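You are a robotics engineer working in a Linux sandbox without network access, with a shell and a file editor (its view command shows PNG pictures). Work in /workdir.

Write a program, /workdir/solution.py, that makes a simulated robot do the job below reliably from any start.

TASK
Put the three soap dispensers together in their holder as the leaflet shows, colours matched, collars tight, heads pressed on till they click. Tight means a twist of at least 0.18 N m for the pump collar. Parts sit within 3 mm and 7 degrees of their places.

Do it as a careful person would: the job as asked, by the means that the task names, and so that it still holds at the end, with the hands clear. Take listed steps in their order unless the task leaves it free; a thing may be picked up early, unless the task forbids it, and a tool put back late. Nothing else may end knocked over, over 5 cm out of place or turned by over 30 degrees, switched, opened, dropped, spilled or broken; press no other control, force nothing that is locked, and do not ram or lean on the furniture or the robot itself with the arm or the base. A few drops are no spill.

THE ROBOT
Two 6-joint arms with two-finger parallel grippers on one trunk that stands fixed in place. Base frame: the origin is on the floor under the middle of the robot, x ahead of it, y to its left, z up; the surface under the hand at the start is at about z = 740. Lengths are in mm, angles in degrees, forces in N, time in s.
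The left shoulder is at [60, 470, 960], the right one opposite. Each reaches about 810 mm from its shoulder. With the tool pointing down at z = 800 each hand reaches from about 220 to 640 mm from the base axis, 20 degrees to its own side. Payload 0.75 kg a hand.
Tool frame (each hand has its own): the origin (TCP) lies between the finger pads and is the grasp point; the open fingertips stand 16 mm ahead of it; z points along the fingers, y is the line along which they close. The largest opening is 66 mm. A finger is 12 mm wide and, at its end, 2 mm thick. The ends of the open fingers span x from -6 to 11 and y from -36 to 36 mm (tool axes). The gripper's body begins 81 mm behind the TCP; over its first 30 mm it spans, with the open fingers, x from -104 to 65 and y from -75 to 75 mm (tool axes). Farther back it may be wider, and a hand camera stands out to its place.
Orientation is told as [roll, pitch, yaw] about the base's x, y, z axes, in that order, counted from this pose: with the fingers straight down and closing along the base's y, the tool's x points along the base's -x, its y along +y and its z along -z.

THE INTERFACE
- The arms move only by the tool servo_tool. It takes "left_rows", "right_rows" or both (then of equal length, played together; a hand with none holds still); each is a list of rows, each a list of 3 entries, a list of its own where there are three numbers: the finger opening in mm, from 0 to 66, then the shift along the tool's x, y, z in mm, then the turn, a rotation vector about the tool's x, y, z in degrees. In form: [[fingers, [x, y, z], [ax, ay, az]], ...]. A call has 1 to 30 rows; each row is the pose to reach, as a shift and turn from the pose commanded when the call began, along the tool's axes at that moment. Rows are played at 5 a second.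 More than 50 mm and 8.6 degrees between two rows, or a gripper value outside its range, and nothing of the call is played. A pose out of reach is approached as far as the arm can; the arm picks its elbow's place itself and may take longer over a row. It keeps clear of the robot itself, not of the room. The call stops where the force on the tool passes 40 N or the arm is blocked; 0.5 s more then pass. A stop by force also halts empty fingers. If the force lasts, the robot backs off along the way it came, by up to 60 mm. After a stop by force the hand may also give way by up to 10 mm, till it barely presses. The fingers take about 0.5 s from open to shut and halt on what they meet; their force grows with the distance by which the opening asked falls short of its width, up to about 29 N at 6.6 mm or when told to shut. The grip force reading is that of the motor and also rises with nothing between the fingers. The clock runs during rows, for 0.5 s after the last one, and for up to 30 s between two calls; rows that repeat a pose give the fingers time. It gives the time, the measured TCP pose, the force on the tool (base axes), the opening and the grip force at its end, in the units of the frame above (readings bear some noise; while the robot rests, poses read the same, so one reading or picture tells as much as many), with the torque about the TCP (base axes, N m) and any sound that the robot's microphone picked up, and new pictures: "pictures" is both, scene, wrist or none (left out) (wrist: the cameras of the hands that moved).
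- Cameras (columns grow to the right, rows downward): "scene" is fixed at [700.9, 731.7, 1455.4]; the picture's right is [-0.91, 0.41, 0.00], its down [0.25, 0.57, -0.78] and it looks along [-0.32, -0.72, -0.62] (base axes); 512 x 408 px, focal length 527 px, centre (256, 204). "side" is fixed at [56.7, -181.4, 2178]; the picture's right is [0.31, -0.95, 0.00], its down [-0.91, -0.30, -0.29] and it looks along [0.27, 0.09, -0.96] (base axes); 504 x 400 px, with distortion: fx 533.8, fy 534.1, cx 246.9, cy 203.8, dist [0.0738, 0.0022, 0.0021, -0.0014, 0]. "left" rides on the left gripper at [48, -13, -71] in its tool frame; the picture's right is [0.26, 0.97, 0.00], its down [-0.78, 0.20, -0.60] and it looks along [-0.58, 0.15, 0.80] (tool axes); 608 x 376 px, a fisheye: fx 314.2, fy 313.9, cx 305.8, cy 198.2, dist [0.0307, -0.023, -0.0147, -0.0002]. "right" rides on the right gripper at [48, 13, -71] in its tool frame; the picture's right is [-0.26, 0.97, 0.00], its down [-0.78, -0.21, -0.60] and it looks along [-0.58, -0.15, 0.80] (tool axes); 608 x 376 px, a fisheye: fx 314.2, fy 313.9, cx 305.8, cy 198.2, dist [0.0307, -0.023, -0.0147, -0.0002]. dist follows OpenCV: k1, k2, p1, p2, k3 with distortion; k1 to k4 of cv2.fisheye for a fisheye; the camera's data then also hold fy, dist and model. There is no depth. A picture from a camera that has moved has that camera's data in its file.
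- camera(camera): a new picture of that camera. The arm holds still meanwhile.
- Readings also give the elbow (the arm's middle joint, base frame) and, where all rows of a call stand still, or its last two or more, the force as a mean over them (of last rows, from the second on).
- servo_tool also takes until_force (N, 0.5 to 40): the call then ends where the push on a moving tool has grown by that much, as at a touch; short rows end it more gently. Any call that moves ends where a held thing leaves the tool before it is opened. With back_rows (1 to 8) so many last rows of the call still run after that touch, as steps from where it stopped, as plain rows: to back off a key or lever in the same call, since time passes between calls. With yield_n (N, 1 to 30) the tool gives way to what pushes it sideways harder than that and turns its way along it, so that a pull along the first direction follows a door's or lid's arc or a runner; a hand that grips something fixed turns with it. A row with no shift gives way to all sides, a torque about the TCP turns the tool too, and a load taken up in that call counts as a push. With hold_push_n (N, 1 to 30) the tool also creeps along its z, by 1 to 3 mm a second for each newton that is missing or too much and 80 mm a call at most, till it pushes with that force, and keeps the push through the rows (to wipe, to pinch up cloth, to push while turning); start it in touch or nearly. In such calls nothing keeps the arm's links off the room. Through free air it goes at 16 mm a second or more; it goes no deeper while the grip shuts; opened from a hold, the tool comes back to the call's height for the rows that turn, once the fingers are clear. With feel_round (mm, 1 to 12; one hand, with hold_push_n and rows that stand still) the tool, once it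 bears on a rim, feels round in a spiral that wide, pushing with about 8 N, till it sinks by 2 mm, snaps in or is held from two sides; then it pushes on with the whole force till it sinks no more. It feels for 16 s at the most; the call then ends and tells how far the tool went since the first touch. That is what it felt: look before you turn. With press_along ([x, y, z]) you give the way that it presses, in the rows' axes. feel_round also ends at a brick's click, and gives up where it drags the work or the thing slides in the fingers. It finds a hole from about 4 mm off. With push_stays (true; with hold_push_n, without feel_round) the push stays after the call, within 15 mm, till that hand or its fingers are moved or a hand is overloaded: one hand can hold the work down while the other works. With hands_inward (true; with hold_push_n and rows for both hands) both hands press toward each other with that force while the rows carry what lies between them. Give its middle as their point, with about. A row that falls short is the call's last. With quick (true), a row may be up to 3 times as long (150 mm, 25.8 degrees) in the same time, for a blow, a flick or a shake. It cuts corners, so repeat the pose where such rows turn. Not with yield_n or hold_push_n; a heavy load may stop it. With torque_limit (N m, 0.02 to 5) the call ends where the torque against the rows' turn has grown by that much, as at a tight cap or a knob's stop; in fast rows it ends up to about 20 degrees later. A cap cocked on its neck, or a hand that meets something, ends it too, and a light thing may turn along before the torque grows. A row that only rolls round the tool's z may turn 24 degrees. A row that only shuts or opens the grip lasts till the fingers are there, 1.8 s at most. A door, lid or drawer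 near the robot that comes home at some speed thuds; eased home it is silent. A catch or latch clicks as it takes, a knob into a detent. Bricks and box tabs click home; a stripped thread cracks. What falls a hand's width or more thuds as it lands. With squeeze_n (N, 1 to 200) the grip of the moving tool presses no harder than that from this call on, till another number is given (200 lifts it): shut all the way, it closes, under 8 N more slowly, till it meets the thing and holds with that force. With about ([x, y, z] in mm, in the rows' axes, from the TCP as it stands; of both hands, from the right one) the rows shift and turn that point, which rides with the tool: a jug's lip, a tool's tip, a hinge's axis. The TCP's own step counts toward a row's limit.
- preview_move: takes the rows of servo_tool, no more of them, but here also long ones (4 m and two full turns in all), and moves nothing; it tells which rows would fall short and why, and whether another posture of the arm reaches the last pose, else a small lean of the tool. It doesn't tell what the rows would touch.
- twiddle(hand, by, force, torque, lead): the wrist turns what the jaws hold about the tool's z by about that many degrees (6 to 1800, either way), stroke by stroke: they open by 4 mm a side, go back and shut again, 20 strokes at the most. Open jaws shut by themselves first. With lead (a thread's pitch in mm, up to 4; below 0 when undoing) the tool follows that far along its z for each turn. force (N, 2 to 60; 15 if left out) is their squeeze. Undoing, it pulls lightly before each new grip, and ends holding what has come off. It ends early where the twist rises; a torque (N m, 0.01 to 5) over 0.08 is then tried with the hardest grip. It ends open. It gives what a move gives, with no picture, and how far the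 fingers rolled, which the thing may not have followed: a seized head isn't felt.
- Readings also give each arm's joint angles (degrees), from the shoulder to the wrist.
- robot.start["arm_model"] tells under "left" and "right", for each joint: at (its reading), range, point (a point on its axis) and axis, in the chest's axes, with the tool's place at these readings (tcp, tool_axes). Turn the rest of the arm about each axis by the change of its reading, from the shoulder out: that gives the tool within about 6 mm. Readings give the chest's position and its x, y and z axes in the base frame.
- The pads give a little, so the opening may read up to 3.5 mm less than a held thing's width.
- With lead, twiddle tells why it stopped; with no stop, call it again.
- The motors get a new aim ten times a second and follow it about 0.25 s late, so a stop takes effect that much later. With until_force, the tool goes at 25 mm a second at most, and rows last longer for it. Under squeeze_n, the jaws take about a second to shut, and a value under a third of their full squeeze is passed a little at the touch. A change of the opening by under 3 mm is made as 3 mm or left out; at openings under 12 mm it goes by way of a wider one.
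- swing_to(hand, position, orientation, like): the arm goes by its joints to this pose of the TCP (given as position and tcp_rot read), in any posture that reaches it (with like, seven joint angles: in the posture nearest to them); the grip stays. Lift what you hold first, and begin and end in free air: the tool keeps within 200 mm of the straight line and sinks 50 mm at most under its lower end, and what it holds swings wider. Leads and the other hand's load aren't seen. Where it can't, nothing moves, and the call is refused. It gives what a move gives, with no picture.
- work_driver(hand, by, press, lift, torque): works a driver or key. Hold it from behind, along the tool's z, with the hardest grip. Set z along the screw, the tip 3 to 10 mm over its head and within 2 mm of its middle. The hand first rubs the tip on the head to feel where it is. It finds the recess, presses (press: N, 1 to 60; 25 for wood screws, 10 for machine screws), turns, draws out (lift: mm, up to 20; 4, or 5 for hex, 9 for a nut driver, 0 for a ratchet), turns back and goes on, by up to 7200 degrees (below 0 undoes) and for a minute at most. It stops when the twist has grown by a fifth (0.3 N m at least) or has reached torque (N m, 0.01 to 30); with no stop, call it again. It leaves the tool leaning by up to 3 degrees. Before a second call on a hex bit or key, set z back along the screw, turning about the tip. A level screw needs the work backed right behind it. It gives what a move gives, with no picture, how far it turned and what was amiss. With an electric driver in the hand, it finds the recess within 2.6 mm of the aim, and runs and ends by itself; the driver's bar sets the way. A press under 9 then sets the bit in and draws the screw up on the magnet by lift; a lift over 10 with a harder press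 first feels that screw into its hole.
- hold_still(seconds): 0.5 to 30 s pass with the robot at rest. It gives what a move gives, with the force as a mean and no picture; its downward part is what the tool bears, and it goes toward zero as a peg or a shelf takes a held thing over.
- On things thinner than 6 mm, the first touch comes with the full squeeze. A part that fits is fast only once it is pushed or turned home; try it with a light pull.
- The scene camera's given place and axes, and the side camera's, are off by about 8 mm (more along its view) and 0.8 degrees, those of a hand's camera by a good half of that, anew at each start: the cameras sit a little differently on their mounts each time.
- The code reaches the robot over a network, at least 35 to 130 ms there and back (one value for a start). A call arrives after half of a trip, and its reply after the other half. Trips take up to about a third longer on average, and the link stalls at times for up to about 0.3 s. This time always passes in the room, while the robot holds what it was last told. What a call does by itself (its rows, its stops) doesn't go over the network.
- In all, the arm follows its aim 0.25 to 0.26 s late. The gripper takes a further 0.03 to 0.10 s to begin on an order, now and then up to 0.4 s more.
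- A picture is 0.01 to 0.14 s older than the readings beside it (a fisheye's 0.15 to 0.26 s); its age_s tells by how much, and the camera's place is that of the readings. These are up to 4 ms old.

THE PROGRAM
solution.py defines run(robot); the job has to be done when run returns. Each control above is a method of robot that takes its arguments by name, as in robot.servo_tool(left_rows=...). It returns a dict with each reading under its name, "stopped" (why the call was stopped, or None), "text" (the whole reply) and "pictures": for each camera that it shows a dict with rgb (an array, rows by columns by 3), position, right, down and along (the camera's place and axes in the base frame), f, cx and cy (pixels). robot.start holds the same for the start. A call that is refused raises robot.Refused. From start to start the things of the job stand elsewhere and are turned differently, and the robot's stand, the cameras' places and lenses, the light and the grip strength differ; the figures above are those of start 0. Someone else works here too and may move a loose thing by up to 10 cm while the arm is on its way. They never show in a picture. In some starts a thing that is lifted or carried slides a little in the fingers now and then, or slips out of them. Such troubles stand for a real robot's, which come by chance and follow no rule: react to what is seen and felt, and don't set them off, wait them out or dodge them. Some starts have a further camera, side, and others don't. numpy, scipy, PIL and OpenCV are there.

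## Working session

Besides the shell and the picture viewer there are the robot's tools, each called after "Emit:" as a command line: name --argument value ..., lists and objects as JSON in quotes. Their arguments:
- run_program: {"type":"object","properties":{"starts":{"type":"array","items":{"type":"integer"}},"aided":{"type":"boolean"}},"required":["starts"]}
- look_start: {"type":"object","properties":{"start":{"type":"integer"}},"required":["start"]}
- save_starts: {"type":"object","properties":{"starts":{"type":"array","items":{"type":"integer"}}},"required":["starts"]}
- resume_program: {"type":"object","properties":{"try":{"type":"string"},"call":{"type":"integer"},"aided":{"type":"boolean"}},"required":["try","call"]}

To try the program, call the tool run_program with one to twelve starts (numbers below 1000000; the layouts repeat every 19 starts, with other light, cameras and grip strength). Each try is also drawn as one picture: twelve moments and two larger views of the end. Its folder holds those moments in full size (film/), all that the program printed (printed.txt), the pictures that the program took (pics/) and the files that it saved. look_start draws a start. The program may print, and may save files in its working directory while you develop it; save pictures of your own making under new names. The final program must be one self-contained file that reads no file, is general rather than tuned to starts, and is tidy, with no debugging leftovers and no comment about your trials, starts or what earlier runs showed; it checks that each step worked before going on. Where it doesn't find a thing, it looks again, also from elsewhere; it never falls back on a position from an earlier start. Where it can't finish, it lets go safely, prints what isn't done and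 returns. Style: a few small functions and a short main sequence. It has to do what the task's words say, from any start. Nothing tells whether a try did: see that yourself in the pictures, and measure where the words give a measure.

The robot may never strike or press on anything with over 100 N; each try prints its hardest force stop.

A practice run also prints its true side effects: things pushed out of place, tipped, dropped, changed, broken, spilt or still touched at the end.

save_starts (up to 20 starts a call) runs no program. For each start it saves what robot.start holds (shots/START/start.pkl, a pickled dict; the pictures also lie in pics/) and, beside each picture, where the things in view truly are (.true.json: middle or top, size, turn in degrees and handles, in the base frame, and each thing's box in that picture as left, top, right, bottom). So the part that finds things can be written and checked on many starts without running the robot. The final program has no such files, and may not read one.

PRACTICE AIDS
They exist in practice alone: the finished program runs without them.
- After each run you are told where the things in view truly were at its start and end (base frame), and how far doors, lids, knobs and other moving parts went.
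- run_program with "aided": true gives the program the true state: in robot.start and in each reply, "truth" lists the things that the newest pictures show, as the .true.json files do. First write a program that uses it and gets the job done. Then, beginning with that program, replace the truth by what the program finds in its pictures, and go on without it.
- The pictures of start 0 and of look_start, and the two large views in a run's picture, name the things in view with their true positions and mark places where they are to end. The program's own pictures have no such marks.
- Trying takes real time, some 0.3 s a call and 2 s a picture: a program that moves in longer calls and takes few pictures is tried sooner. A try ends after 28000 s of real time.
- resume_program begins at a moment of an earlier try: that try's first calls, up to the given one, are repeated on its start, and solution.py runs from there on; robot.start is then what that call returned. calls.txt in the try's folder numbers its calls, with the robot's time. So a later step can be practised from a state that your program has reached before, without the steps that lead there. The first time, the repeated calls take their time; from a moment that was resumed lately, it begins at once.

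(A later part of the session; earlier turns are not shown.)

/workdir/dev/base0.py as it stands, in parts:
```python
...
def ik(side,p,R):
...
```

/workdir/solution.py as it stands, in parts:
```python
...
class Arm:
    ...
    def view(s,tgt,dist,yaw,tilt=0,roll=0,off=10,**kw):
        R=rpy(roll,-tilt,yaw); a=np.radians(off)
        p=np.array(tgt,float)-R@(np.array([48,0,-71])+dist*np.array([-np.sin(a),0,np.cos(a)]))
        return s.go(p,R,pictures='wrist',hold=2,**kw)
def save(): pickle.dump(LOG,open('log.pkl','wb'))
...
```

View /workdir/v/a.png

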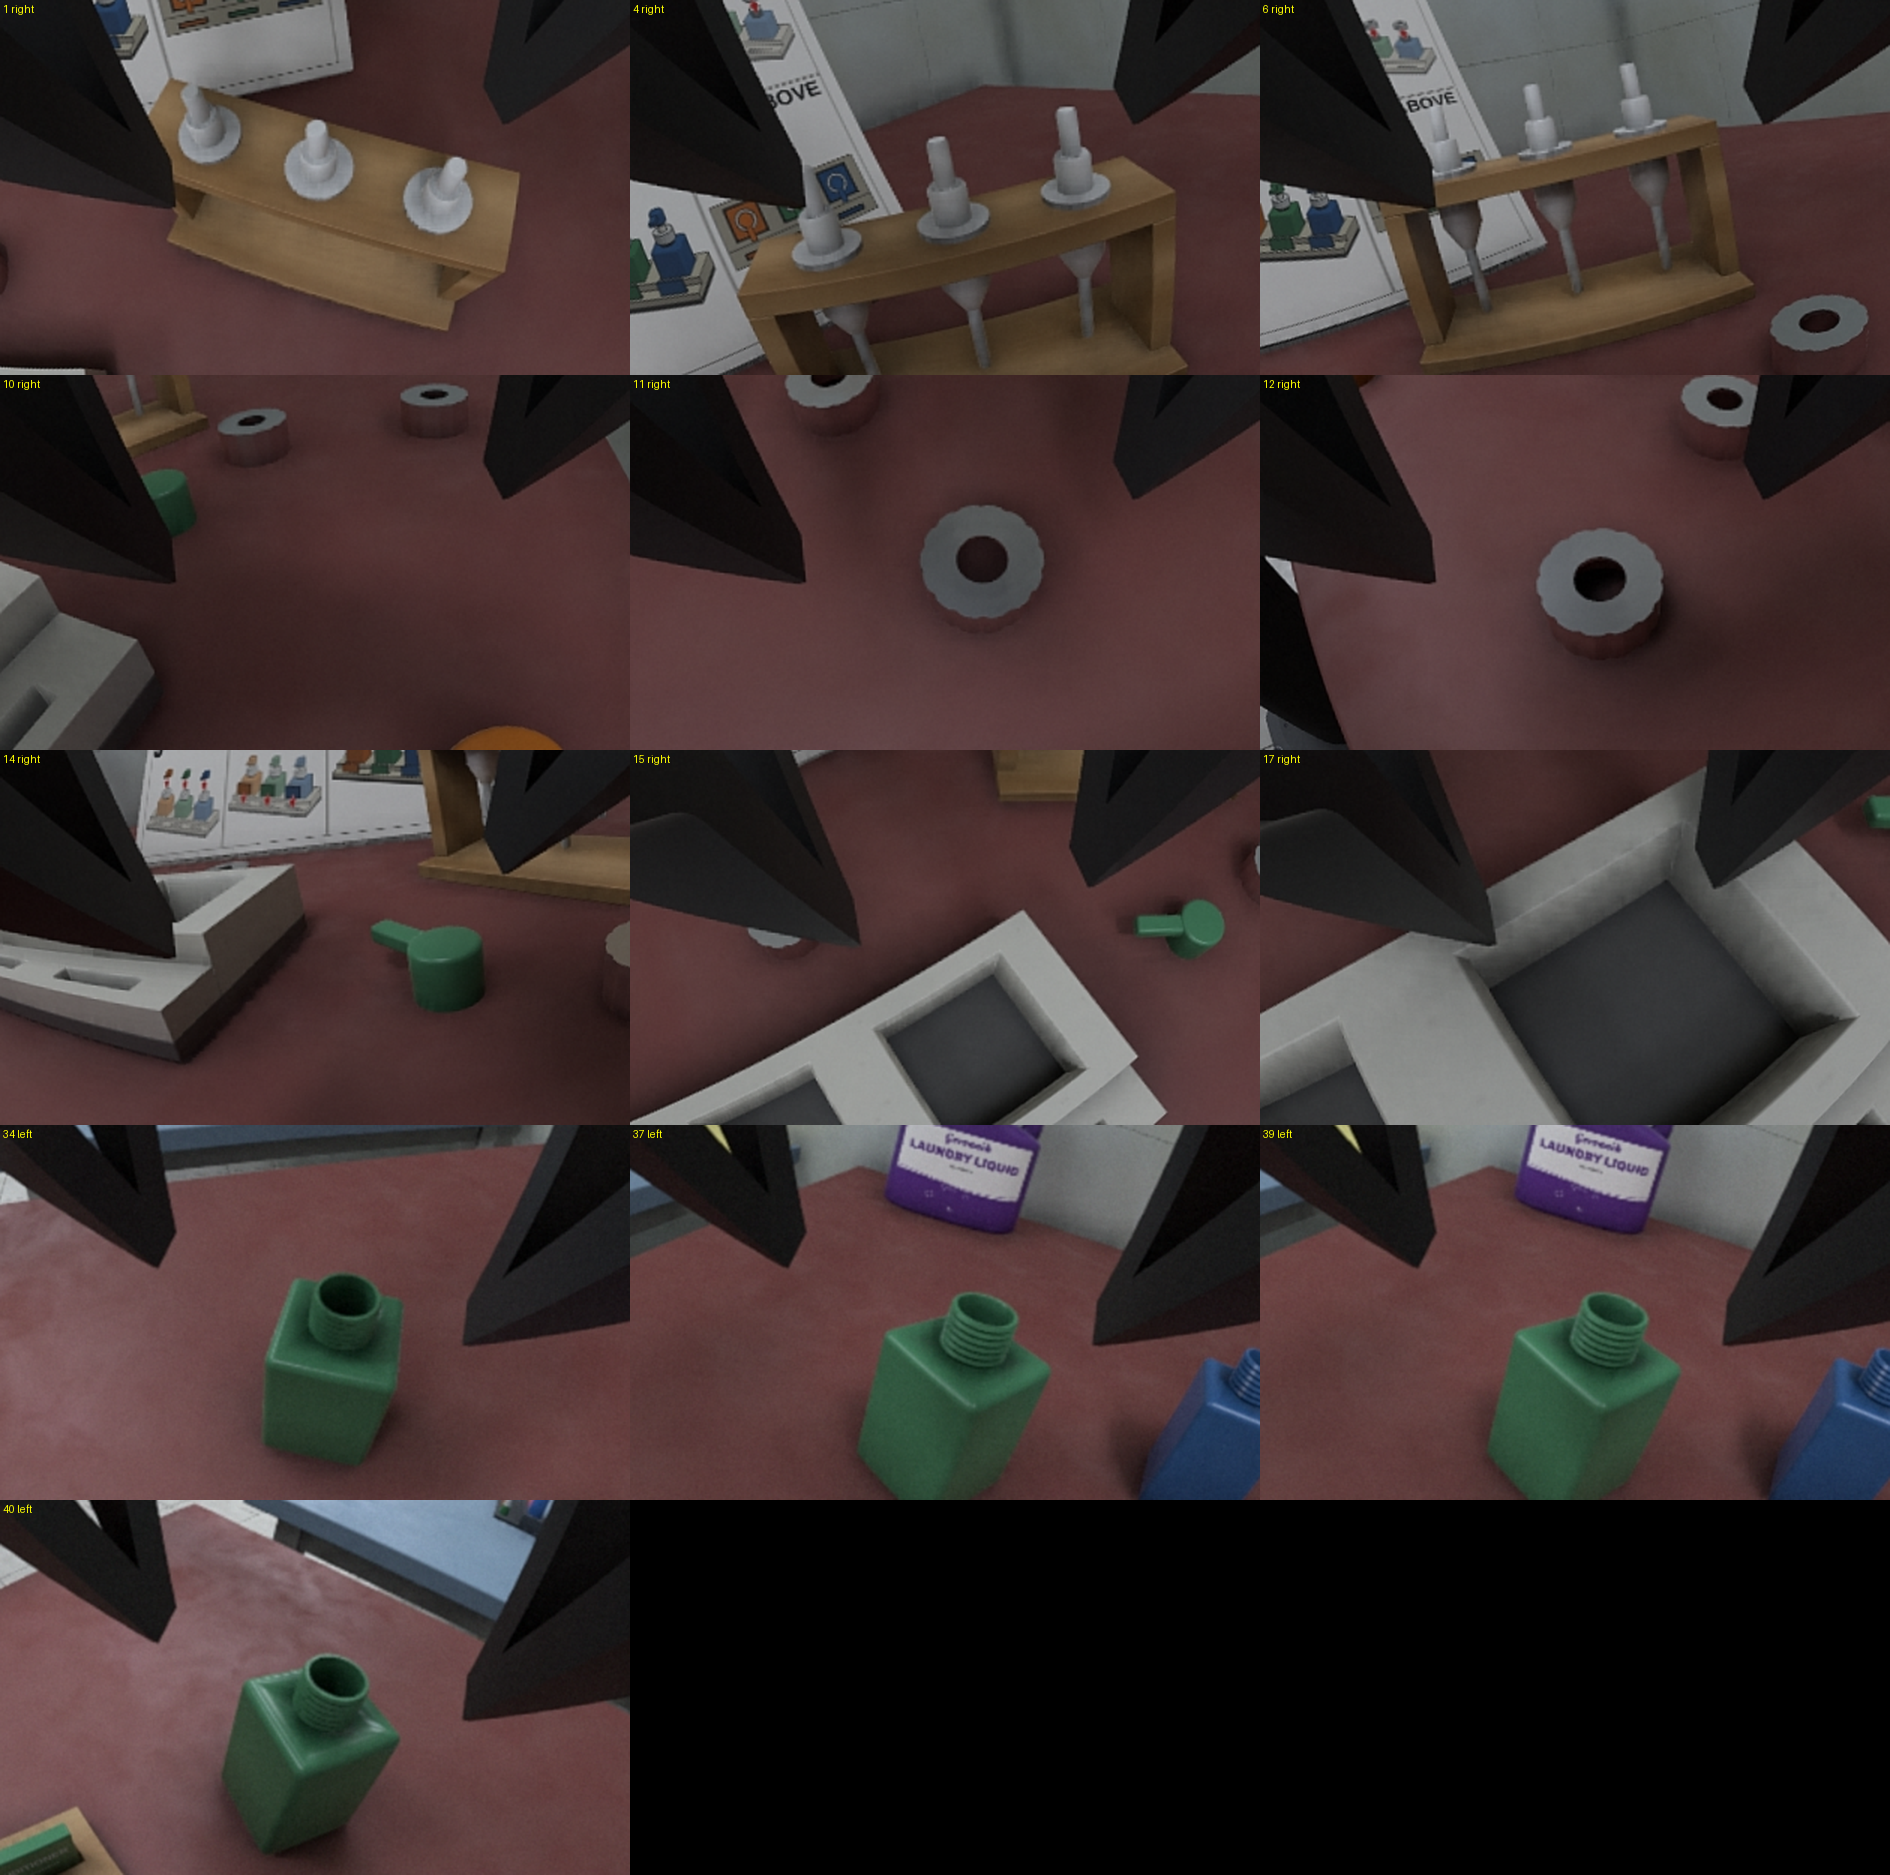

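```bash
cd /workdir && python3 - <<'E'
import sys; sys.path.insert(0,'dev')
from base0 import *
np.set_printoptions(suppress=True)
L=pickle.load(open('runs/004_start2/log.pkl','rb'))
base=set(L[0]['r'])
for i,l in enumerate(L):
    r=l['r'];ex={k:v for k,v in r.items() if k not in base and 'allow' not in k}
    if ex or i in range(6,15) or i>33: print(i,l['tag'],l['cp'].round(),r[l['side']+'_position'],ik(l['side'],l['cp'],l['cR']).round(),r[l['side']+'_joint angles'],ex)
E
```

```text
1 insert [ 485. -320.  918.] [482.1, -319.0, 917.8] [19. 22. 87.  0. 71. 19.] [19.5, 21.9, 0.0, 87.3, 0.5, 71.4, 19.5] {'left_mean force': [4.56, -1.02, 1.97], 'right_mean force': [-5.46, -2.04, -0.05]}
2 insert [ 490. -353.  913.] [488.9, -349.4, 906.5] [ 12.  17.  96.   9.  60. -52.] [12.1, 18.3, 0.0, 95.8, 9.4, 60.4, -52.3] {'left_mean force': [4.5, -1.24, 1.64], 'right_mean force': [6.85, 1.48, -0.71]}
3 insert [ 494. -302.  918.] [492.7, -303.0, 918.4] [21. 25. 83. -0. 73. 71.] [20.9, 24.3, 0.0, 83.4, 0.6, 72.3, 70.4] {'left_mean force': [4.24, -0.96, 1.83], 'right_mean force': [-6.38, -2.92, -0.57]}
4 insert [ 446. -284.  885.] [448.0, -282.7, 885.3] [ 44.  17. 115. -60.  52. 115.] [44.0, 17.5, 0.0, 114.5, -59.5, 51.5, 114.9] {'left_mean force': [4.35, -1.41, 1.73], 'right_mean force': [2.38, 1.88, -0.14]}
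6 insert [ 389. -251.  850.] [389.2, -251.3, 852.3] [ 58.  24. 120. -69.  61. 138.] [57.9, 24.0, 0.0, 119.7, -68.8, 61.0, 138.1] {'left_mean force': [3.9, -1.25, 1.21], 'right_mean force': [-1.67, -3.18, 1.83]}
7  [ 330. -300.  920.] [326.8, -300.0, 914.5] [ 32.  -1. 119.   0.  62.  32.] [32.5, -0.6, 0.0, 119.8, 0.0, 61.3, 32.4] {}
8 head [ 323. -239.  814.] [321.8, -239.6, 816.5] [ 41.  16. 120.   0.  44.  41.] [41.3, 16.0, 0.0, 120.1, 0.3, 43.8, 41.0] {'left_mean force': [4.39, -1.58, 1.89], 'right_mean force': [-2.7, -2.94, 0.95]}
9 head [ 322. -253.  812.] [321.5, -249.8, 810.4] [ 36.  12. 129.  11.  31. -42.] [36.8, 12.6, 0.0, 128.2, 10.7, 31.5, -42.1] {'left_mean force': [3.98, -1.19, 1.82], 'right_mean force': [3.7, 3.57, -2.1]}
10 head [ 308. -206.  798.] [310.2, -206.9, 800.8] [ 60.  29. 108. -29.  62. 139.] [60.2, 28.9, 0.0, 108.2, -29.4, 62.0, 138.5] {'left_mean force': [4.49, -0.93, 1.88], 'right_mean force': [-1.53, -4.01, 1.64]}
11 collar [ 303. -366.  814.] [303.3, -360.3, 813.0] [ 23.   5. 139.  -0.  37.  23.] [23.7, 5.1, 0.0, 138.3, 1.2, 36.1, 22.5] {'left_mean force': [4.32, -1.04, 1.49], 'right_mean force': [3.3, 2.16, -2.96]}
12 collar [ 302. -380.  812.] [302.4, -375.4, 812.2] [ 14.   2. 144.  17.  29. -70.] [14.6, 2.3, 0.0, 143.8, 18.1, 29.6, -71.2] {'left_mean force': [4.14, -1.2, 1.63], 'right_mean force': [2.26, 1.48, -1.92]}
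13 collar [ 275. -340.  794.] [276.8, -338.7, 796.6] [ 58.  14. 144. -56.  43. 148.] [57.6, 13.2, 0.0, 144.6, -56.8, 42.5, 147.4] {'left_mean force': [4.55, -1.52, 1.76], 'right_mean force': [-0.4, -3.12, 2.22]}
14 holder [ 358. -242.  809.] [338.6, -259.5, 809.7] [  30.   16.  145.  148.   27. -165.] [40.2, 12.1, 0.0, 150.0, -167.1, 25.5, 175.6] {'right hand out of reach, approached as far as the arm can': 'row 10 (row 10: joint 6 at its end (1 is at the shoulder); short by 5.0 mm and 4.0 degrees)'}
15 holder [ 424. -110.  880.] [446.7, -155.4, 875.3] [45. 36. 71.  0. 73. 47.] [38.8, 35.1, 0.0, 73.7, 1.0, 73.2, 58.9] {'left_mean force': [4.14, -0.96, 1.73], 'right_mean force': [-5.06, -3.87, 0.54]}
16 holder [ 424. -110.  810.] [447.6, -154.6, 808.9] [45. 42. 75.  0. 63. 47.] [38.7, 40.5, 0.0, 77.6, 1.1, 63.3, 58.9] {'left_mean force': [4.32, -1.28, 1.89], 'right_mean force': [0.34, 0.34, 2.13]}
17 holder [ 424. -110.  775.] [448.3, -153.7, 789.4] [45. 45. 76.  0. 59. 47.] [38.7, 42.3, 0.0, 78.4, 1.3, 60.3, 58.9] {'left_mean force': [4.16, -1.07, 1.39], 'right_mean force': [-6.72, -6.02, 24.45]}
18 grip [ 424. -110.  775.] [447.4, -143.0, 789.5] [45. 45. 76.  0. 59. 47.] [39.6, 42.5, 0.0, 77.9, 1.7, 59.1, 59.1] {'left_mean force': [4.05, -0.98, 1.73], 'right_mean force': [-1.39, 1.07, 18.79]}
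19 lift [ 424. -110.  785.] [447.2, -143.0, 789.6] [45. 44. 76.  0. 60. 47.] [39.6, 42.5, 0.0, 77.9, 1.8, 59.2, 59.0] {'left_mean force': [4.14, -1.25, 1.66], 'right_mean force': [2.4, 4.4, 9.38]}
20 lift [ 424. -110.  795.] [444.8, -153.6, 787.8] [45. 43. 76. -0. 61. 47.] [38.9, 42.5, 0.0, 78.4, 1.6, 60.9, 59.0] {'left_mean force': [4.19, -0.92, 1.83], 'right_mean force': [1.95, 2.08, -0.24]}
21 lift [ 424. -110.  805.] [441.2, -156.4, 789.1] [45. 42. 75.  0. 63. 47.] [38.9, 42.3, 0.0, 78.4, 1.6, 62.3, 59.0] {'left_mean force': [4.22, -0.94, 1.76], 'right_mean force': [3.2, 2.86, -3.24]}
22 lift [ 424. -110.  815.] [439.8, -157.9, 797.0] [45. 41. 75. -0. 64. 47.] [38.9, 41.5, 0.0, 78.3, 1.6, 63.7, 59.0] {'left_mean force': [4.09, -1.24, 1.51], 'right_mean force': [0.55, 0.79, -3.64]}
23 lift [ 424. -110.  825.] [440.2, -157.3, 806.8] [45. 40. 75. -0. 65. 47.] [38.9, 40.6, 0.0, 77.9, 1.5, 64.9, 59.0] {'left_mean force': [4.11, -1.26, 1.79], 'right_mean force': [0.05, 0.94, -3.42]}
24 lift [ 424. -110.  825.] [440.2, -157.3, 806.8] [45. 40. 75. -0. 65. 47.] [38.9, 40.6, 0.0, 77.9, 1.5, 64.9, 59.0] {'left_mean force': [4.17, -1.03, 1.83], 'right_mean force': [0.38, 0.6, -3.77]}
25 lower [ 424. -110.  815.] [443.4, -154.7, 806.8] [45. 41. 75. -0. 64. 47.] [38.9, 40.6, 0.0, 77.9, 1.5, 63.8, 59.0] {'left_mean force': [4.23, -1.14, 1.94], 'right_mean force': [-1.12, -0.4, 0.04]}
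26 lower [ 424. -110.  805.] [446.0, -152.7, 803.4] [45. 42. 75.  0. 63. 47.] [38.9, 40.9, 0.0, 77.9, 1.5, 62.5, 59.0] {'left_mean force': [4.22, -0.84, 1.85], 'right_mean force': [0.15, 0.1, 2.06]}
28 down [400. -50. 772.] [445.8, -90.7, 780.8] [51. 51. 65.  0. 64. 91.] [44.1, 51.1, 0.0, 62.9, 1.3, 67.2, 102.6] {'left_mean force': [4.26, -1.22, 1.47], 'right_mean force': [-2.16, -2.94, 15.99]}
29  [400. -50. 772.] [432.5, -80.2, 785.0] [51. 51. 65.  0. 64. 91.] [45.6, 50.6, 0.0, 62.8, 2.1, 68.2, 102.8] {'left_mean force': [4.13, -1.0, 1.8], 'right_mean force': [-5.2, 0.0, 6.43]}
30 holder [400. -50. 900.] [443.7, -92.9, 878.2] [51. 42. 57.  0. 81. 91.] [44.1, 45.1, 0.0, 55.0, 1.2, 83.4, 102.7] {'left_mean force': [4.1, -0.97, 1.73], 'right_mean force': [1.05, 0.94, -2.77]}
32 bottle [435. 412. 915.] [431.2, 412.9, 914.2] [ -9.  10. 106.  -0.  64.  -9.] [8.4, 9.3, 0.0, 106.9, 0.6, 64.0, 8.0] {'left_mean force': [-4.98, 1.18, -0.63], 'right_mean force': [3.35, 1.66, 1.3]}
33 bottle [444. 451. 910.] [442.6, 446.9, 909.5] [  2.   9. 109. -11.  59.  77.] [-1.8, 9.1, 0.0, 109.0, 11.9, 59.3, -77.5] {'left_mean force': [-2.55, -0.77, 0.03], 'right_mean force': [2.95, 1.61, 1.43]}
34 bottle [421. 368. 901.] [418.4, 368.8, 900.3] [-26.   8. 115.  24.  55. -89.] [25.8, 7.3, 0.0, 115.2, -23.4, 54.8, 89.0] {'left_mean force': [-4.57, 2.4, -0.31], 'right_mean force': [2.98, 1.67, 1.12]}
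35 bottle [364. 446. 872.] [381.1, 423.3, 879.6] [   8.   -9.  157. -113.   21.  135.] [9.0, -9.9, 0.0, 150.3, -68.0, 1.3, 75.2] {'left hand out of reach, approached as far as the arm can': "row 8 (row 8: the arm can't take that pose from this posture; short by 5.0 mm and 4.0 degrees)"}
36  [330. 300. 920.] [381.2, 424.3, 879.8] [-32.  -1. 119.   0.  62. -32.] [9.0, -9.9, 0.0, 150.3, -67.8, 1.5, 75.1] {'left hand out of reach, approached as far as the arm can': "row 1 (row 1: the arm can't take that pose from this posture; short by 21.0 mm and 7.0 degrees)"}
37 plate [322. 258. 861.] [381.2, 424.4, 879.7] [-44.   0. 134.  18.  28. -41.] [9.0, -10.0, 0.0, 150.3, -67.8, 1.5, 75.1] {'left hand out of reach, approached as far as the arm can': "row 1 (row 1: the arm can't take that pose from this posture; short by 18.0 mm and 7.0 degrees)"}
38 plate [308. 262. 820.] [381.2, 424.4, 879.7] [ -55.    9.  153.  126.   32. -159.] [9.0, -10.0, 0.0, 150.3, -67.8, 1.5, 75.1] {'left hand out of reach, approached as far as the arm can': "row 1 (row 1: the arm can't take that pose from this posture; short by 11.0 mm and 6.0 degrees)"}
39 plate [352. 308. 849.] [381.2, 424.4, 879.7] [-15.   3. 138. -52.  32.  99.] [9.0, -9.9, 0.0, 150.3, -67.8, 1.5, 75.2] {'left hand out of reach, approached as far as the arm can': "row 1 (row 1: the arm can't take that pose from this posture; short by 9.0 mm and 7.0 degrees)"}
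40 plate [314. 204. 849.] [457.3, 348.7, 895.9] [ -62.   16.  118.   38.   54. -117.] [28.6, 22.9, 0.0, 94.6, -25.9, 73.9, 137.6] {'left_mean force': [-5.69, 2.88, -0.15], 'right_mean force': [3.05, 1.74, 1.01]}
41  [330. 300. 950.] [365.3, 404.6, 978.5] [-32.  -4. 116.   0.  68. -32.] [10.8, -12.2, 0.0, 119.7, 2.2, 63.5, 77.5] {}
42 plate [467. 256. 921.] [457.4, 511.8, 956.0] [-24.  32.  71.  -8.  89. 147.] [-15.6, 10.5, 0.0, 98.9, 20.6, 72.4, -125.7] {'left_mean force': [-5.94, -2.25, -0.96], 'right_mean force': [2.94, 1.74, 0.86]}
```

```bash
cd /workdir && mkdir -p src && cat > src/a_geom.py <<'E'
"""Put three soap dispensers together in their holder.

The arms calibrate themselves against the holder, find every part by fitting its shape to the
hand cameras' pictures, and follow the leaflet: bottles, inserts, collars, heads, name plates.
Lengths are in mm, angles in degrees, poses are 4 x 4 matrices in the base frame.
"""
import itertools

import cv2
import numpy as np
from numpy.linalg import inv, norm
from scipy import ndimage
from scipy.optimize import least_squares
from scipy.spatial import ConvexHull
from scipy.spatial.transform import Rotation

TABLE_Z = 740.0


class Trouble(Exception):
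    """A step did not work."""


# ---------------------------------------------------------------- geometry

def shift(x=0.0, y=0.0, z=0.0):
    pose = np.eye(4)
    pose[:3, 3] = x, y, z
    return pose


def turn(axis, degrees):
    """The turn about 'x', 'y' or 'z', for one angle or an array of them."""
    angle = np.radians(degrees)
    i, j = {"x": (1, 2), "y": (2, 0), "z": (0, 1)}[axis]
    pose = np.tile(np.eye(4), np.shape(angle) + (1, 1))
    pose[..., i, i] = pose[..., j, j] = np.cos(angle)
    pose[..., j, i], pose[..., i, j] = np.sin(angle), -np.sin(angle)
    return pose


def from_twist(numbers):
    pose = shift(*numbers[:3])
    pose[:3, :3] = cv2.Rodrigues(np.radians(numbers[3:]))[0]
    return pose


def twist(pose):
    """Shift and rotation vector of a pose."""
    rotation = Rotation.from_matrix(pose[..., :3, :3]).as_rotvec(degrees=True)
    return np.concatenate([pose[..., :3, 3], rotation], -1)


def place(pose, points):
    return np.asarray(points) @ pose[:3, :3].T + pose[:3, 3]


def unit(vectors):
    return vectors / (norm(vectors, axis=-1, keepdims=True) + 1e-12)


def wrap(degrees, period=360.0):
    return (degrees + period / 2) % period - period / 2


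def heading(vector):
    return np.degrees(np.arctan2(vector[..., 1], vector[..., 0]))


def lean(pose):
    """Angle between a pose's z and the vertical line."""
    return np.degrees(np.arccos(np.minimum(abs(pose[..., 2, 2]), 1)))


def raised(pose, height):
    return shift(z=height) @ pose


E
cat > src/b_arm.py <<'E'
# ---------------------------------------------------------------- arms

JOINT_AXES = "zyyzyz"
LINKS = np.array([[0, 0, 0], [59.55, 0, 300], [0, 0, 300], [0, 0, 0], [0, 0, 0], [0, 0, 199.8]])
JOINT_RANGE = np.array([[-120, -35, 29, -80, 18, -168], [120, 67, 155, 80, 121, 168]])
STIFFNESS = np.array([43, 265, 227, 10.4, 37.1, 10.4]) * 1000 * np.pi / 180  # N mm per degree
FRICTION_LAG = np.array([[-0.2, -0.8, -0.55, -0.1, -0.2, -0.2], [0.2, 0.35, 0.4, 0.1, 0.1, 0.2]])
DOWN = turn("y", 180)
OPEN = 66.0


def link_frames(shoulder, joints):
    frame, frames = shift(*shoulder), []
    for k, axis in enumerate(JOINT_AXES):
        frame = frame @ turn(axis, joints[..., k]) @ shift(*LINKS[k])
        frames.append(frame)
    return frames


def solve_joints(shoulder, pose):
    """Joint angles for one tool pose or many, elbow up; NaN where it is out of reach."""
    wrist = pose[..., :3, 3] - LINKS[5, 2] * pose[..., :3, 2] - shoulder
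    span, upper, fore = norm(wrist, axis=-1), norm(LINKS[1]), LINKS[2, 2]
    crank = np.arctan2(LINKS[1, 0], LINKS[1, 2])
    with np.errstate(invalid="ignore"):
        elbow = np.arccos((span ** 2 - upper ** 2 - fore ** 2) / (2 * upper * fore)) + crank
        rise = np.arccos((span ** 2 + upper ** 2 - fore ** 2) / (2 * upper * span)) + crank
    lift = np.arccos(wrist[..., 2] / span) - rise
    forearm = turn("z", heading(wrist)) @ turn("y", np.degrees(lift + elbow))
    hand = np.swapaxes(forearm, -1, -2) @ pose
    bend = np.arccos(np.clip(hand[..., 2, 2], -1, 1))
    roll = np.arctan2(hand[..., 2, 1], -hand[..., 2, 0])
    return np.stack([heading(wrist), np.degrees(lift), np.degrees(elbow),
                     heading(hand[..., :, 2]), np.degrees(bend), np.degrees(roll)], -1)


def in_range(joints):
    return ((joints > JOINT_RANGE[0]) & (joints < JOINT_RANGE[1])).all(-1)


class Arm:
    """One arm, moved in true poses: joint offsets, friction and softness are allowed for."""

    def __init__(self, robot, side):
        self.robot, self.side = robot, side
        start = robot.start
        self.shoulder = np.add(start["chest position"], start["arm_model"][side]["point"][1])
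        self.offsets = np.zeros(6)
        self.lag = FRICTION_LAG.copy()
        self.way = np.zeros(6, int)
        self.opening = OPEN
        self.sounds = []
        self.read(start)
        self.commanded = self.reading
        self.eye = self.nominal_eye = inv(self.reading) @ camera_pose(start["pictures"][side])

    def forward(self, joints):
        return link_frames(self.shoulder, joints)[-1]

    def solve(self, pose):
        return solve_joints(self.shoulder, pose)

    @property
    def joints(self):
        return self.motors + self.offsets

    @property
    def pose(self):
        return self.forward(self.joints)

    def read(self, reply):
        roll, pitch, yaw = reply[f"{self.side}_tcp_rot"]
        self.reading = (shift(*reply[f"{self.side}_position"])
                        @ turn("z", yaw) @ turn("y", pitch) @ turn("x", roll) @ DOWN)
        self.motors = self.solve(self.reading)
        self.width = reply[f"{self.side}_gripper_width"]
        self.force = np.array(reply[f"{self.side}_wrist_force"])
        self.torque = np.array(reply[f"{self.side}_torque"])
        self.sounds += [str(value) for key, value in reply.items() if "sound" in key]
        return reply

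    def give(self, joints, force):
        """How far beyond these angles the motors must aim for the tool to push with a force."""
        frames = link_frames(self.shoulder, joints)
        pivots = [shift(*self.shoulder)] + frames[:-1]
        torques = [pivot[:3, "xyz".index(axis)] @ np.cross((frames[-1] - pivot)[:3, 3], force)
                   for pivot, axis in zip(pivots, JOINT_AXES)]
        return np.array(torques) / STIFFNESS

    def play(self, path, push=0.0, learn=False, **options):
        """Follow joint angles row by row, pushing down with so many newtons (one value, or one a row)."""
        aims, before = [], self.joints
        for joints, newtons in zip(path, np.broadcast_to(push, len(path))):
            moving = abs(joints - before) > 0.03
            self.way = np.where(moving, joints > before, self.way)
            before = np.where(moving, joints, before)
            aims.append(joints - self.offsets + self.lag[self.way, range(6)]
                        + self.give(joints, [0, 0, -newtons]))
        for first in range(0, len(aims), 30):
            poses = self.forward(np.array(aims[first:first + 30]))
            rows = [[self.opening, row[:3], row[3:]] for row in twist(inv(self.commanded) @ poses).tolist()]
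            reply = self.read(self.robot.servo_tool(**{f"{self.side}_rows": rows}, **options))
            self.commanded = poses[-1]
            if reply["stopped"] or "out of reach" in reply["text"]:
                self.commanded = self.reading
                raise Trouble(f"the {self.side} arm stopped: {reply['stopped'] or 'out of reach'}")
        if learn:
            self.lag[self.way, range(6)] = np.clip(aims[-1] - self.motors, -2, 2)
        return reply

    def line(self, start, goal, speed):
        """Joint angles, one set a row, that take the tool straight to the goal and ease it in."""
        first, last = self.solve(start), self.solve(goal)
        if np.isnan(last).any():
            raise Trouble(f"out of the {self.side} arm's reach")
        along = self.forward(np.linspace(first, last, 9))
        swing = norm(twist(inv(along[:-1]) @ along[1:])[:, 3:], axis=1).max() * 8
        count = int(np.ceil(1.5 * max(norm((goal - start)[:3, 3]) / (speed / 5), swing / 7, 0.5)))
        share = np.arange(1, count + 1)[:, None] / count
        share = share ** 2 * (3 - 2 * share)
        poses = self.forward(first + share * (last - first))
        poses[:, :3, 3] = start[:3, 3] + share * (goal - start)[:3, 3]
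        path = self.solve(poses)
        return np.where(in_range(path)[:, None], path, first + share * (last - first))

    def move(self, goal, speed=200.0, within=None):
        """Go straight to a pose in free air, and correct until the tool is within so many mm of it."""
        self.play(self.line(self.pose, goal, speed), learn=within is not None)
        for _ in range(5 if within else 0):
            if norm((goal - self.pose)[:3, 3] * [1, 1, 0.5]) < within:
                break
            self.play([self.solve(goal)], learn=True)

    def fingers(self, opening, **options):
        self.opening = float(opening)
        rows = [[self.opening, [0, 0, 0], [0, 0, 0]]] * 3
        return self.read(self.robot.servo_tool(**{f"{self.side}_rows": rows}, **options))


def camera_pose(picture):
    pose = shift(*picture["position"])
    axes = np.column_stack([picture["right"], picture["down"], picture["along"]])
    pose[:3, :3] = Rotation.from_matrix(axes).as_matrix()
    return pose


E
cat > dev/rec.py <<'E'
import pickle as _pickle
class Recorder:
    def __init__(s,robot):
        s._r=robot; s.start=robot.start; s.Refused=robot.Refused; s._f=open('log.pkl','wb'); s.n=0; s._dump('start',{},robot.start); global REC; REC=s
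    def _dump(s,name,kw,r):
        _pickle.dump(dict(n=s.n,name=name,kw=kw,r={k:(v if k!='pictures' else {c:{a:b for a,b in p.items() if a!='rgb'} for c,p in v.items()}) for k,v in r.items()}),s._f); s._f.flush()
        s.clock=r.get('clock',getattr(s,'__dict__').get('clock',0))
    def note(s,**kw): _pickle.dump(dict(n=s.n,name='note',**kw),s._f); s._f.flush()
    def __getattr__(s,name):
        def call(**kw):
            s.n+=1; r=getattr(s._r,name)(**kw); s._dump(name,kw,r); s.last=r; return r
        return call
def say(*a):
    with open('out.txt','a') as f, np.printoptions(precision=2,suppress=True,linewidth=200): print(f'[{REC.n} {REC.clock:.0f}]',*[round(x,2) if isinstance(x,float) else x for x in a],file=f)
E
cat src/a_geom.py src/b_arm.py dev/rec.py - > solution.py <<'E'
def tp(p,yaw=0,tilt=0): return shift(*p)@turn('z',yaw)@turn('y',-tilt)@DOWN
def view(A,tgt,dist,yaw,tilt=0,off=22):
    T=tp(tgt,yaw,tilt);a=np.radians(off)
    T=T@shift(*-(np.array([48,0,-71])+dist*np.array([-np.sin(a),0,np.cos(a)])))
    if not in_range(A.solve(T)): say('skip',A.solve(T)); return
    A.move(T,within=3); A.robot.camera(camera=A.side); say('pic',tgt)
def run(robot):
    robot=Recorder(robot)
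    L=Arm(robot,'left'); A=Arm(robot,'right')
    A.offsets=np.array([-0.3,0,-0.1,1,0.4,-0.7]); L.offsets=np.array([-.2,0,-.2,.1,.2,-4.1])
    L.move(tp([300,450,1000]))
    rng=np.random.default_rng(0)
    for k in range(6):
        T=tp([370,-120,900]+rng.uniform(-50,50,3),rng.uniform(-40,100))
        A.move(T); e=[twist(inv(T)@A.pose)[:3]]
        T=raised(T,-20); A.move(T,speed=50,within=100); e.append((A.pose-T)[:3,3])
        for i in range(4):
            A.play([A.solve(T)],learn=True); e.append((A.pose-T)[:3,3])
        T=raised(T,-8); A.move(T,speed=25); e.append((A.pose-T)[:3,3])
        say(*[x.round(1) for x in e])
    A.opening=45
    A.move(tp([424,-110,880],-2),within=2); robot.camera(camera='right')
    A.move(tp([424,-110,800],-2),speed=80,within=1); robot.camera(camera='right')
    A.move(tp([424,-110,771],-2),speed=50,within=1); robot.camera(camera='right')
    A.fingers(0); say(A.width,A.force,A.pose[:3,3])
    q=A.joints
    for f in (3,6,9,12,15):
        A.play([q]*3,push=-f); say('pull',f,A.width,A.force,A.torque,A.pose[:3,3])
    r=robot.camera(camera='right'); say([t for t in r['truth'] if 'holder' in t['name']])
    A.move(tp([424,-110,820],-2),speed=40); say(A.width,A.force,A.torque,A.pose[:3,3])
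    r=robot.camera(camera='scene'); say([t for t in r['truth'] if 'holder' in t['name']])
    A.move(tp([424,-110,808],-2),speed=40); say(A.width,A.force,A.torque,A.pose[:3,3])
    A.move(tp([440,-30,800],40),speed=40); say(A.width,A.force,A.torque,A.pose[:3,3])
    r=robot.camera(camera='scene'); say([t for t in r['truth'] if 'holder' in t['name']])
    A.move(tp([440,-30,771],40),speed=40); say(A.width,A.force,A.torque,A.pose[:3,3])
    A.fingers(45)
    A.move(tp([440,-30,860],40));robot.camera(camera='right')
    A.move(tp([300,-450,950]))
    A.fingers(0)
    T=tp([420,-480,762]); A.move(raised(T,100)); A.move(T,speed=80,within=1); say('table',A.pose[:3,3],A.force)
    for d in range(5):
        T=raised(T,-2); A.move(T,speed=20); say('table',T[2,3],A.pose[:3,3],A.force)
    T=A.pose;q=A.joints
    for f in (0,5,10,15,20,25,10,0):
        A.play([q]*3,push=f); say('push',f,A.force,A.torque,twist(inv(T)@A.pose),A.joints-q)
    A.move(raised(T,200))
    A=L
    A.move(tp([330,300,920]))
    for yaw,tilt,d in ((-18,20,190),(-18,30,150),(-70,30,190),(30,30,190)):
        view(A,[377,240,770],d,yaw,tilt)
    A.move(tp([330,300,950]))
    view(A,[377,240,770],260,-175,15)
E
```

```text
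(no output)
```

Emit:
run_program --starts '[2]' --aided true

```text
start 2: the program ran to its end; ended at 144 s after 106 calls; force stops 0; side effects: none; picture: runs/005_start2/film.png
truly, at the start (base frame, mm): cream holder middle [410.0, -69.0, 757.0], turned -92.0 degrees; orange bottle middle [583.0, 168.0, 785.0], turned -177.0 degrees; pump insert middle [533.0, -282.0, 803.0], turned 57.0 degrees; orange name plate middle [357.0, 178.0, 761.0], turned -108.0 degrees; green bottle middle [458.0, 412.0, 785.0], turned -123.0 degrees; pump insert middle [509.0, -320.0, 803.0], turned 57.0 degrees; green name plate middle [398.0, 303.0, 761.0], turned -108.0 degrees; blue bottle middle [487.0, 275.0, 785.0], turned 163.0 degrees; pump insert middle [484.0, -358.0, 803.0], turned 57.0 degrees; blue name plate middle [377.0, 240.0, 761.0], turned -108.0 degrees; pump collar middle [307.0, -366.0, 748.0], turned 36.0 degrees; orange pump head middle [270.0, -169.0, 749.0], turned -139.0 degrees; pump collar middle [519.0, -114.0, 748.0], turned -68.0 degrees; green pump head middle [327.0, -239.0, 749.0], turned 159.0 degrees; pump collar middle [392.0, -332.0, 748.0], turned 155.0 degrees; blue pump head middle [304.0, -38.0, 749.0], turned 22.0 degrees
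truly, at the end (base frame, mm): cream holder middle [399.0, -15.0, 757.0], turned -50.0 degrees; orange bottle middle [583.0, 168.0, 785.0], turned -177.0 degrees; pump insert middle [533.0, -282.0, 803.0], turned 57.0 degrees; orange name plate middle [357.0, 178.0, 761.0], turned -108.0 degrees; green bottle middle [458.0, 412.0, 785.0], turned -123.0 degrees; pump insert middle [509.0, -320.0, 803.0], turned 57.0 degrees; green name plate middle [398.0, 303.0, 761.0], turned -108.0 degrees; blue bottle middle [487.0, 275.0, 785.0], turned 163.0 degrees; pump insert middle [484.0, -358.0, 803.0], turned 57.0 degrees; blue name plate middle [377.0, 240.0, 761.0], turned -108.0 degrees; pump collar middle [307.0, -366.0, 748.0], turned 36.0 degrees; orange pump head middle [270.0, -169.0, 749.0], turned -139.0 degrees; pump collar middle [523.0, -112.0, 748.0], turned -69.0 degrees; green pump head middle [327.0, -239.0, 749.0], turned 159.0 degrees; pump collar middle [392.0, -332.0, 748.0], turned 155.0 degrees; blue pump head middle [304.0, -38.0, 749.0], turned 22.0 degrees
```

```bash
cd /workdir && cat runs/005_start2/out.txt; ls runs/005_start2/pics | grep png | tr '\n' ' '
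```

```text
[8 10] [ 0.9  0.5 -1.4] [0.1 1.4 1.2] [-1.1 -1.1 -0.7] [0.3 2.  0.7] [-0.  1.  0.] [ 0.3 -1.2 -0.4] [-0.3 -0.1  0.4]
[15 21] [ 0.2 -0.7  1.8] [ 1.  -0.2  0.8] [-0.2 -0.3 -2.2] [-0.5  0.1 -1.9] [ 0.5  0.4 -0.3] [0.6 0.8 1.7] [-0.7 -1.1 -0.7]
[22 32] [-1.2  0.4 -1.7] [-0.8 -0.7 -0.3] [-0.8 -0.6 -2.6] [1.1 0.2 0.5] [ 1.2 -0.3  2.9] [ 0.3 -0.4 -0.4] [0.9 0.1 2.1]
[29 39] [ 1.6  0.8 -1.8] [-1.5  0.8  2.1] [-0.2 -0.5 -1.3] [-0.2 -0.5 -2.4] [-0.9 -0.2  0.8] [-0.1  0.6  0.1] [0.7 1.1 0.9]
[36 47] [0.  0.  0.8] [0.7 1.1 0.9] [-0.1 -0.  -0.8] [-0.2 -0.1 -1. ] [0.7 0.7 2.2] [1.2 1.  2.4] [-0.7 -1.4 -1.6]
[43 55] [ 0.1 -0.7 -0.4] [-0.6 -2.1 -0.8] [-0.4 -1.  -1.3] [-0.6 -0.1 -1. ] [ 0.4  0.4 -0.6] [0.9 0.3 1.5] [-0.2 -0.1  0.6]
[56 68] 28.1 [ 0.2 -0.4  1.3] [ 422.76 -109.56  768.62]
[57 69] pull 3 28.1 [1.2 0.1 1.5] [-0.2   0.17 -0.14] [ 422.76 -109.56  768.62]
[58 70] pull 6 28.1 [ 1.7  1.  -0.4] [-0.23  0.12 -0.12] [ 422.76 -109.56  768.52]
[59 72] pull 9 28.1 [-1.5 -1.3 -1.9] [-0.1   0.01 -0.16] [ 422.76 -109.56  768.52]
[60 73] pull 12 28.1 [-1.1 -0.4 -3.5] [-0.09  0.   -0.15] [ 422.76 -109.56  768.52]
[61 74] pull 15 28.1 [-1.  -0.3 -5.7] [-0.09 -0.03 -0.1 ] [ 422.76 -109.56  768.52]
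[62 74] [{'name': 'cream holder', 'centre': [410.0, -69.0, 757.0], 'size': [250.0, 100.0, 34.0], 'yaw': -92.0, 'tilt': 0, 'foot_top_z': [740.0, 774.0]}]
[63 76] 28.1 [ 13.2  15.2 -23.7] [ 0.2  -0.45 -0.17] [ 414.38 -120.02  775.99]
[64 76] [{'name': 'cream holder', 'centre': [401.0, -80.0, 762.0], 'size': [250.0, 100.0, 34.0], 'yaw': -92.0, 'tilt': 3, 'foot_top_z': [739.0, 786.0]}]
[65 78] 28.3 [ 11.8  12.3 -19.9] [-0.19  0.05  0.23] [ 416.4  -119.14  775.78]
[66 83] 28.3 [-11.5 -12.  -10.2] [-0.21 -0.55 -0.05] [435.09 -35.46 779.59]
[67 83] [{'name': 'cream holder', 'centre': [399.0, -15.0, 765.0], 'size': [250.0, 100.0, 34.0], 'yaw': -50.0, 'tilt': 2, 'foot_top_z': [744.0, 785.0]}]
[68 84] 28.3 [-5.5 -6.3  9.1] [-0.42  0.16  0.16] [435.71 -35.65 770.71]
[80 100] table [ 418.56 -480.84  762.09] [-0.4 -1.2 -3.8]
[81 101] table 760.0 [ 419.88 -479.24  760.6 ] [-4.5  0.3  3.1]
[82 102] table 758.0 [ 419.88 -479.38  758.59] [ 1.3 -0.4  2. ]
[83 103] table 756.0 [ 420.98 -479.17  756.6 ] [-5.  -1.1  2.6]
[84 104] table 754.0 [ 421.46 -479.3   756.48] [ 0.9  1.2 10.3]
[85 105] table 752.0 [ 421.38 -479.49  756.39] [-1.7  0.9 15.7]
[86 106] push 0 [ 0.8 -0.2  8.6] [-0.02  0.05 -0.03] [ 0.09  0.01 -0.11 -0.2  -0.   -0.  ] [-0.11 -0.03  0.02  0.35  0.01 -0.4 ]
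[87 108] push 5 [ 1.1 -0.7 11.6] [0.03 0.02 0.06] [ 0.11  0.09 -0.09  0.1  -0.1   0.1 ] [ 0.07 -0.07  0.11 -0.18 -0.14  0.32]
[88 109] push 10 [-3.1  1.1 10.2] [-0.03 -0.01 -0.04] [ 0.09  0.02 -0.11 -0.21  0.2  -0.  ] [-0.11  0.05 -0.15  0.34  0.3  -0.39]
[89 110] push 15 [ 7.1 -0.5  7.2] [-0.03  0.14  0.11] [ 0.28  0.09 -0.2  -0.2  -0.3   0.  ] [-0.1  -0.18  0.31  0.37 -0.43 -0.4 ]
[90 111] push 20 [-1.2 -1.5 18.9] [-0.02  0.09  0.01] [ 0.1  -0.01 -0.1   0.01 -0.2   0.2 ] [-0.   -0.1   0.19  0.   -0.28  0.2 ]
[91 112] push 25 [-2.2  0.  23.5] [ 0.01  0.16 -0.15] [ 0.    0.01 -0.   -0.    0.1  -0.1 ] [ 0.    0.04 -0.08 -0.    0.14 -0.1 ]
[92 114] push 10 [ 2.5 -1.2  5.9] [-0.01 -0.01  0.04] [ 0.1  0.1 -0.2 -0.   0.  -0. ] [ 0.02 -0.04  0.02 -0.    0.02  0.02]
[93 115] push 0 [ 2.6 -0.7  8.2] [-0.03  0.2   0.07] [ 0.1   0.09 -0.2   0.   -0.1   0.1 ] [ 0.01 -0.08  0.11  0.   -0.12  0.11]
[97 121] pic [377, 240, 770]
[97 121] skip [-45.6    7.46 139.58  66.8   14.6  -90.46]
[99 124] pic [377, 240, 770]
[102 132] pic [377, 240, 770]
[106 144] pic [377, 240, 770]
000_left.png 000_right.png 000_scene.png 000_side.png 054_right.png 062_right.png 065_right.png 073_right.png 076_scene.png 080_scene.png 084_right.png 116_left.png 118_left.png 122_left.png 127_left.png 
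```

```bash
cd /workdir && cat src/a_geom.py src/b_arm.py dev/rec.py - > solution.py <<'E'
def tp(p,yaw=0,tilt=0): return shift(*p)@turn('z',yaw)@turn('y',-tilt)@DOWN
def raw(A,qs,tag,**kw):
    poses=A.forward(np.array(qs));rows=[[A.opening,r[:3],r[3:]] for r in twist(inv(A.commanded)@poses).tolist()]
    r=A.read(A.robot.servo_tool(right_rows=rows,**kw));A.commanded=poses[-1]
    REC.note(tag=tag,qc=qs[-1],q=A.motors,qr=np.array(r['right_joint angles'])[[0,1,3,4,5,6]],F=A.force,M=A.torque,T=A.reading,C=A.commanded,stopped=r['stopped'])
def run(robot):
    robot=Recorder(robot)
    L=Arm(robot,'left'); A=Arm(robot,'right')
    A.offsets=np.array([-0.3,0,-0.1,1,0.4,-0.7])
    L.move(tp([300,450,1000]))
    A.opening=45
    A.move(tp([424,-110,880],-2))
    q0=A.solve(A.commanded)
    for d in np.r_[np.arange(0,2.5,.07),np.arange(2.5,-1,-.07)]:
        raw(A,[q0+d*np.array([1,-1,1,1,1,1])],'sweep')
    rng=np.random.default_rng(0)
    for k in range(14):
        q=q0+rng.uniform(-1,1,6)
        raw(A,[q]+[q+(-1)**(i//2)*(1-i/12)*np.array([.5,1.4,1.1,.4,.5,.5]) for i in range(13)],'dither')
    for k in range(8): raw(A,[q],'same')
    A.move(tp([424,-110,800],-2),speed=80,within=1)
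    A.move(tp([424,-110,771],-2),speed=50,within=1)
    A.fingers(0)
    q0=A.solve(A.commanded)
    for j,a in ((0,.4),(3,.7),(4,.4),(5,.6)):
        for d in (1,2,3,4,2,0,-2,-4,0): raw(A,[q0+d*a*np.eye(6)[j]]*2,f'j{j+1}')
    C=A.commanded
    for d in (2,4,6,8,10,12,14,16,18,20,16,12,8,4,0,-4,-8,-12,-16,0): raw(A,[A.solve(raised(C,-d))]*2,'z')
    A.fingers(45)
    A.move(tp([424,-110,880],-2))
E
cat > dev/lg.py <<'E'
import pickle, numpy as np
np.set_printoptions(linewidth=220,suppress=True,precision=2)
def load(d):
    out=[]
    with open(d+'/log.pkl','rb') as f:
        while True:
            try: out.append(pickle.load(f))
            except EOFError: return out
E
```

```text
(no output)
```

Emit:
run_program --starts '[2]'

```text
start 2: the program ran to its end; ended at 194 s after 178 calls; force stops 0; side effects: none; picture: runs/006_start2/film.png
truly, at the start (base frame, mm): cream holder middle [410.0, -69.0, 757.0], turned -92.0 degrees; orange bottle middle [583.0, 168.0, 785.0], turned -177.0 degrees; pump insert middle [533.0, -282.0, 803.0], turned 57.0 degrees; orange name plate middle [357.0, 178.0, 761.0], turned -108.0 degrees; green bottle middle [458.0, 412.0, 785.0], turned -123.0 degrees; pump insert middle [509.0, -320.0, 803.0], turned 57.0 degrees; green name plate middle [398.0, 303.0, 761.0], turned -108.0 degrees; blue bottle middle [487.0, 275.0, 785.0], turned 163.0 degrees; pump insert middle [484.0, -358.0, 803.0], turned 57.0 degrees; blue name plate middle [377.0, 240.0, 761.0], turned -108.0 degrees; pump collar middle [307.0, -366.0, 748.0], turned 36.0 degrees; orange pump head middle [270.0, -169.0, 749.0], turned -139.0 degrees; pump collar middle [519.0, -114.0, 748.0], turned -68.0 degrees; green pump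 head middle [327.0, -239.0, 749.0], turned 159.0 degrees; pump collar middle [392.0, -332.0, 748.0], turned 155.0 degrees; blue pump head middle [304.0, -38.0, 749.0], turned 22.0 degrees
truly, at the end (base frame, mm): cream holder middle [407.0, -73.0, 757.0], turned -92.0 degrees; orange bottle middle [583.0, 168.0, 785.0], turned -177.0 degrees; pump insert middle [533.0, -282.0, 803.0], turned 57.0 degrees; orange name plate middle [357.0, 178.0, 761.0], turned -108.0 degrees; green bottle middle [458.0, 412.0, 785.0], turned -123.0 degrees; pump insert middle [509.0, -320.0, 803.0], turned 57.0 degrees; green name plate middle [398.0, 303.0, 761.0], turned -108.0 degrees; blue bottle middle [487.0, 275.0, 785.0], turned 163.0 degrees; pump insert middle [484.0, -358.0, 803.0], turned 57.0 degrees; blue name plate middle [377.0, 240.0, 761.0], turned -108.0 degrees; pump collar middle [307.0, -366.0, 748.0], turned 36.0 degrees; orange pump head middle [270.0, -169.0, 749.0], turned -139.0 degrees; pump collar middle [519.0, -114.0, 748.0], turned -68.0 degrees; green pump head middle [327.0, -239.0, 749.0], turned 159.0 degrees; pump collar middle [392.0, -332.0, 748.0], turned 155.0 degrees; blue pump head middle [304.0, -38.0, 749.0], turned 22.0 degrees
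```

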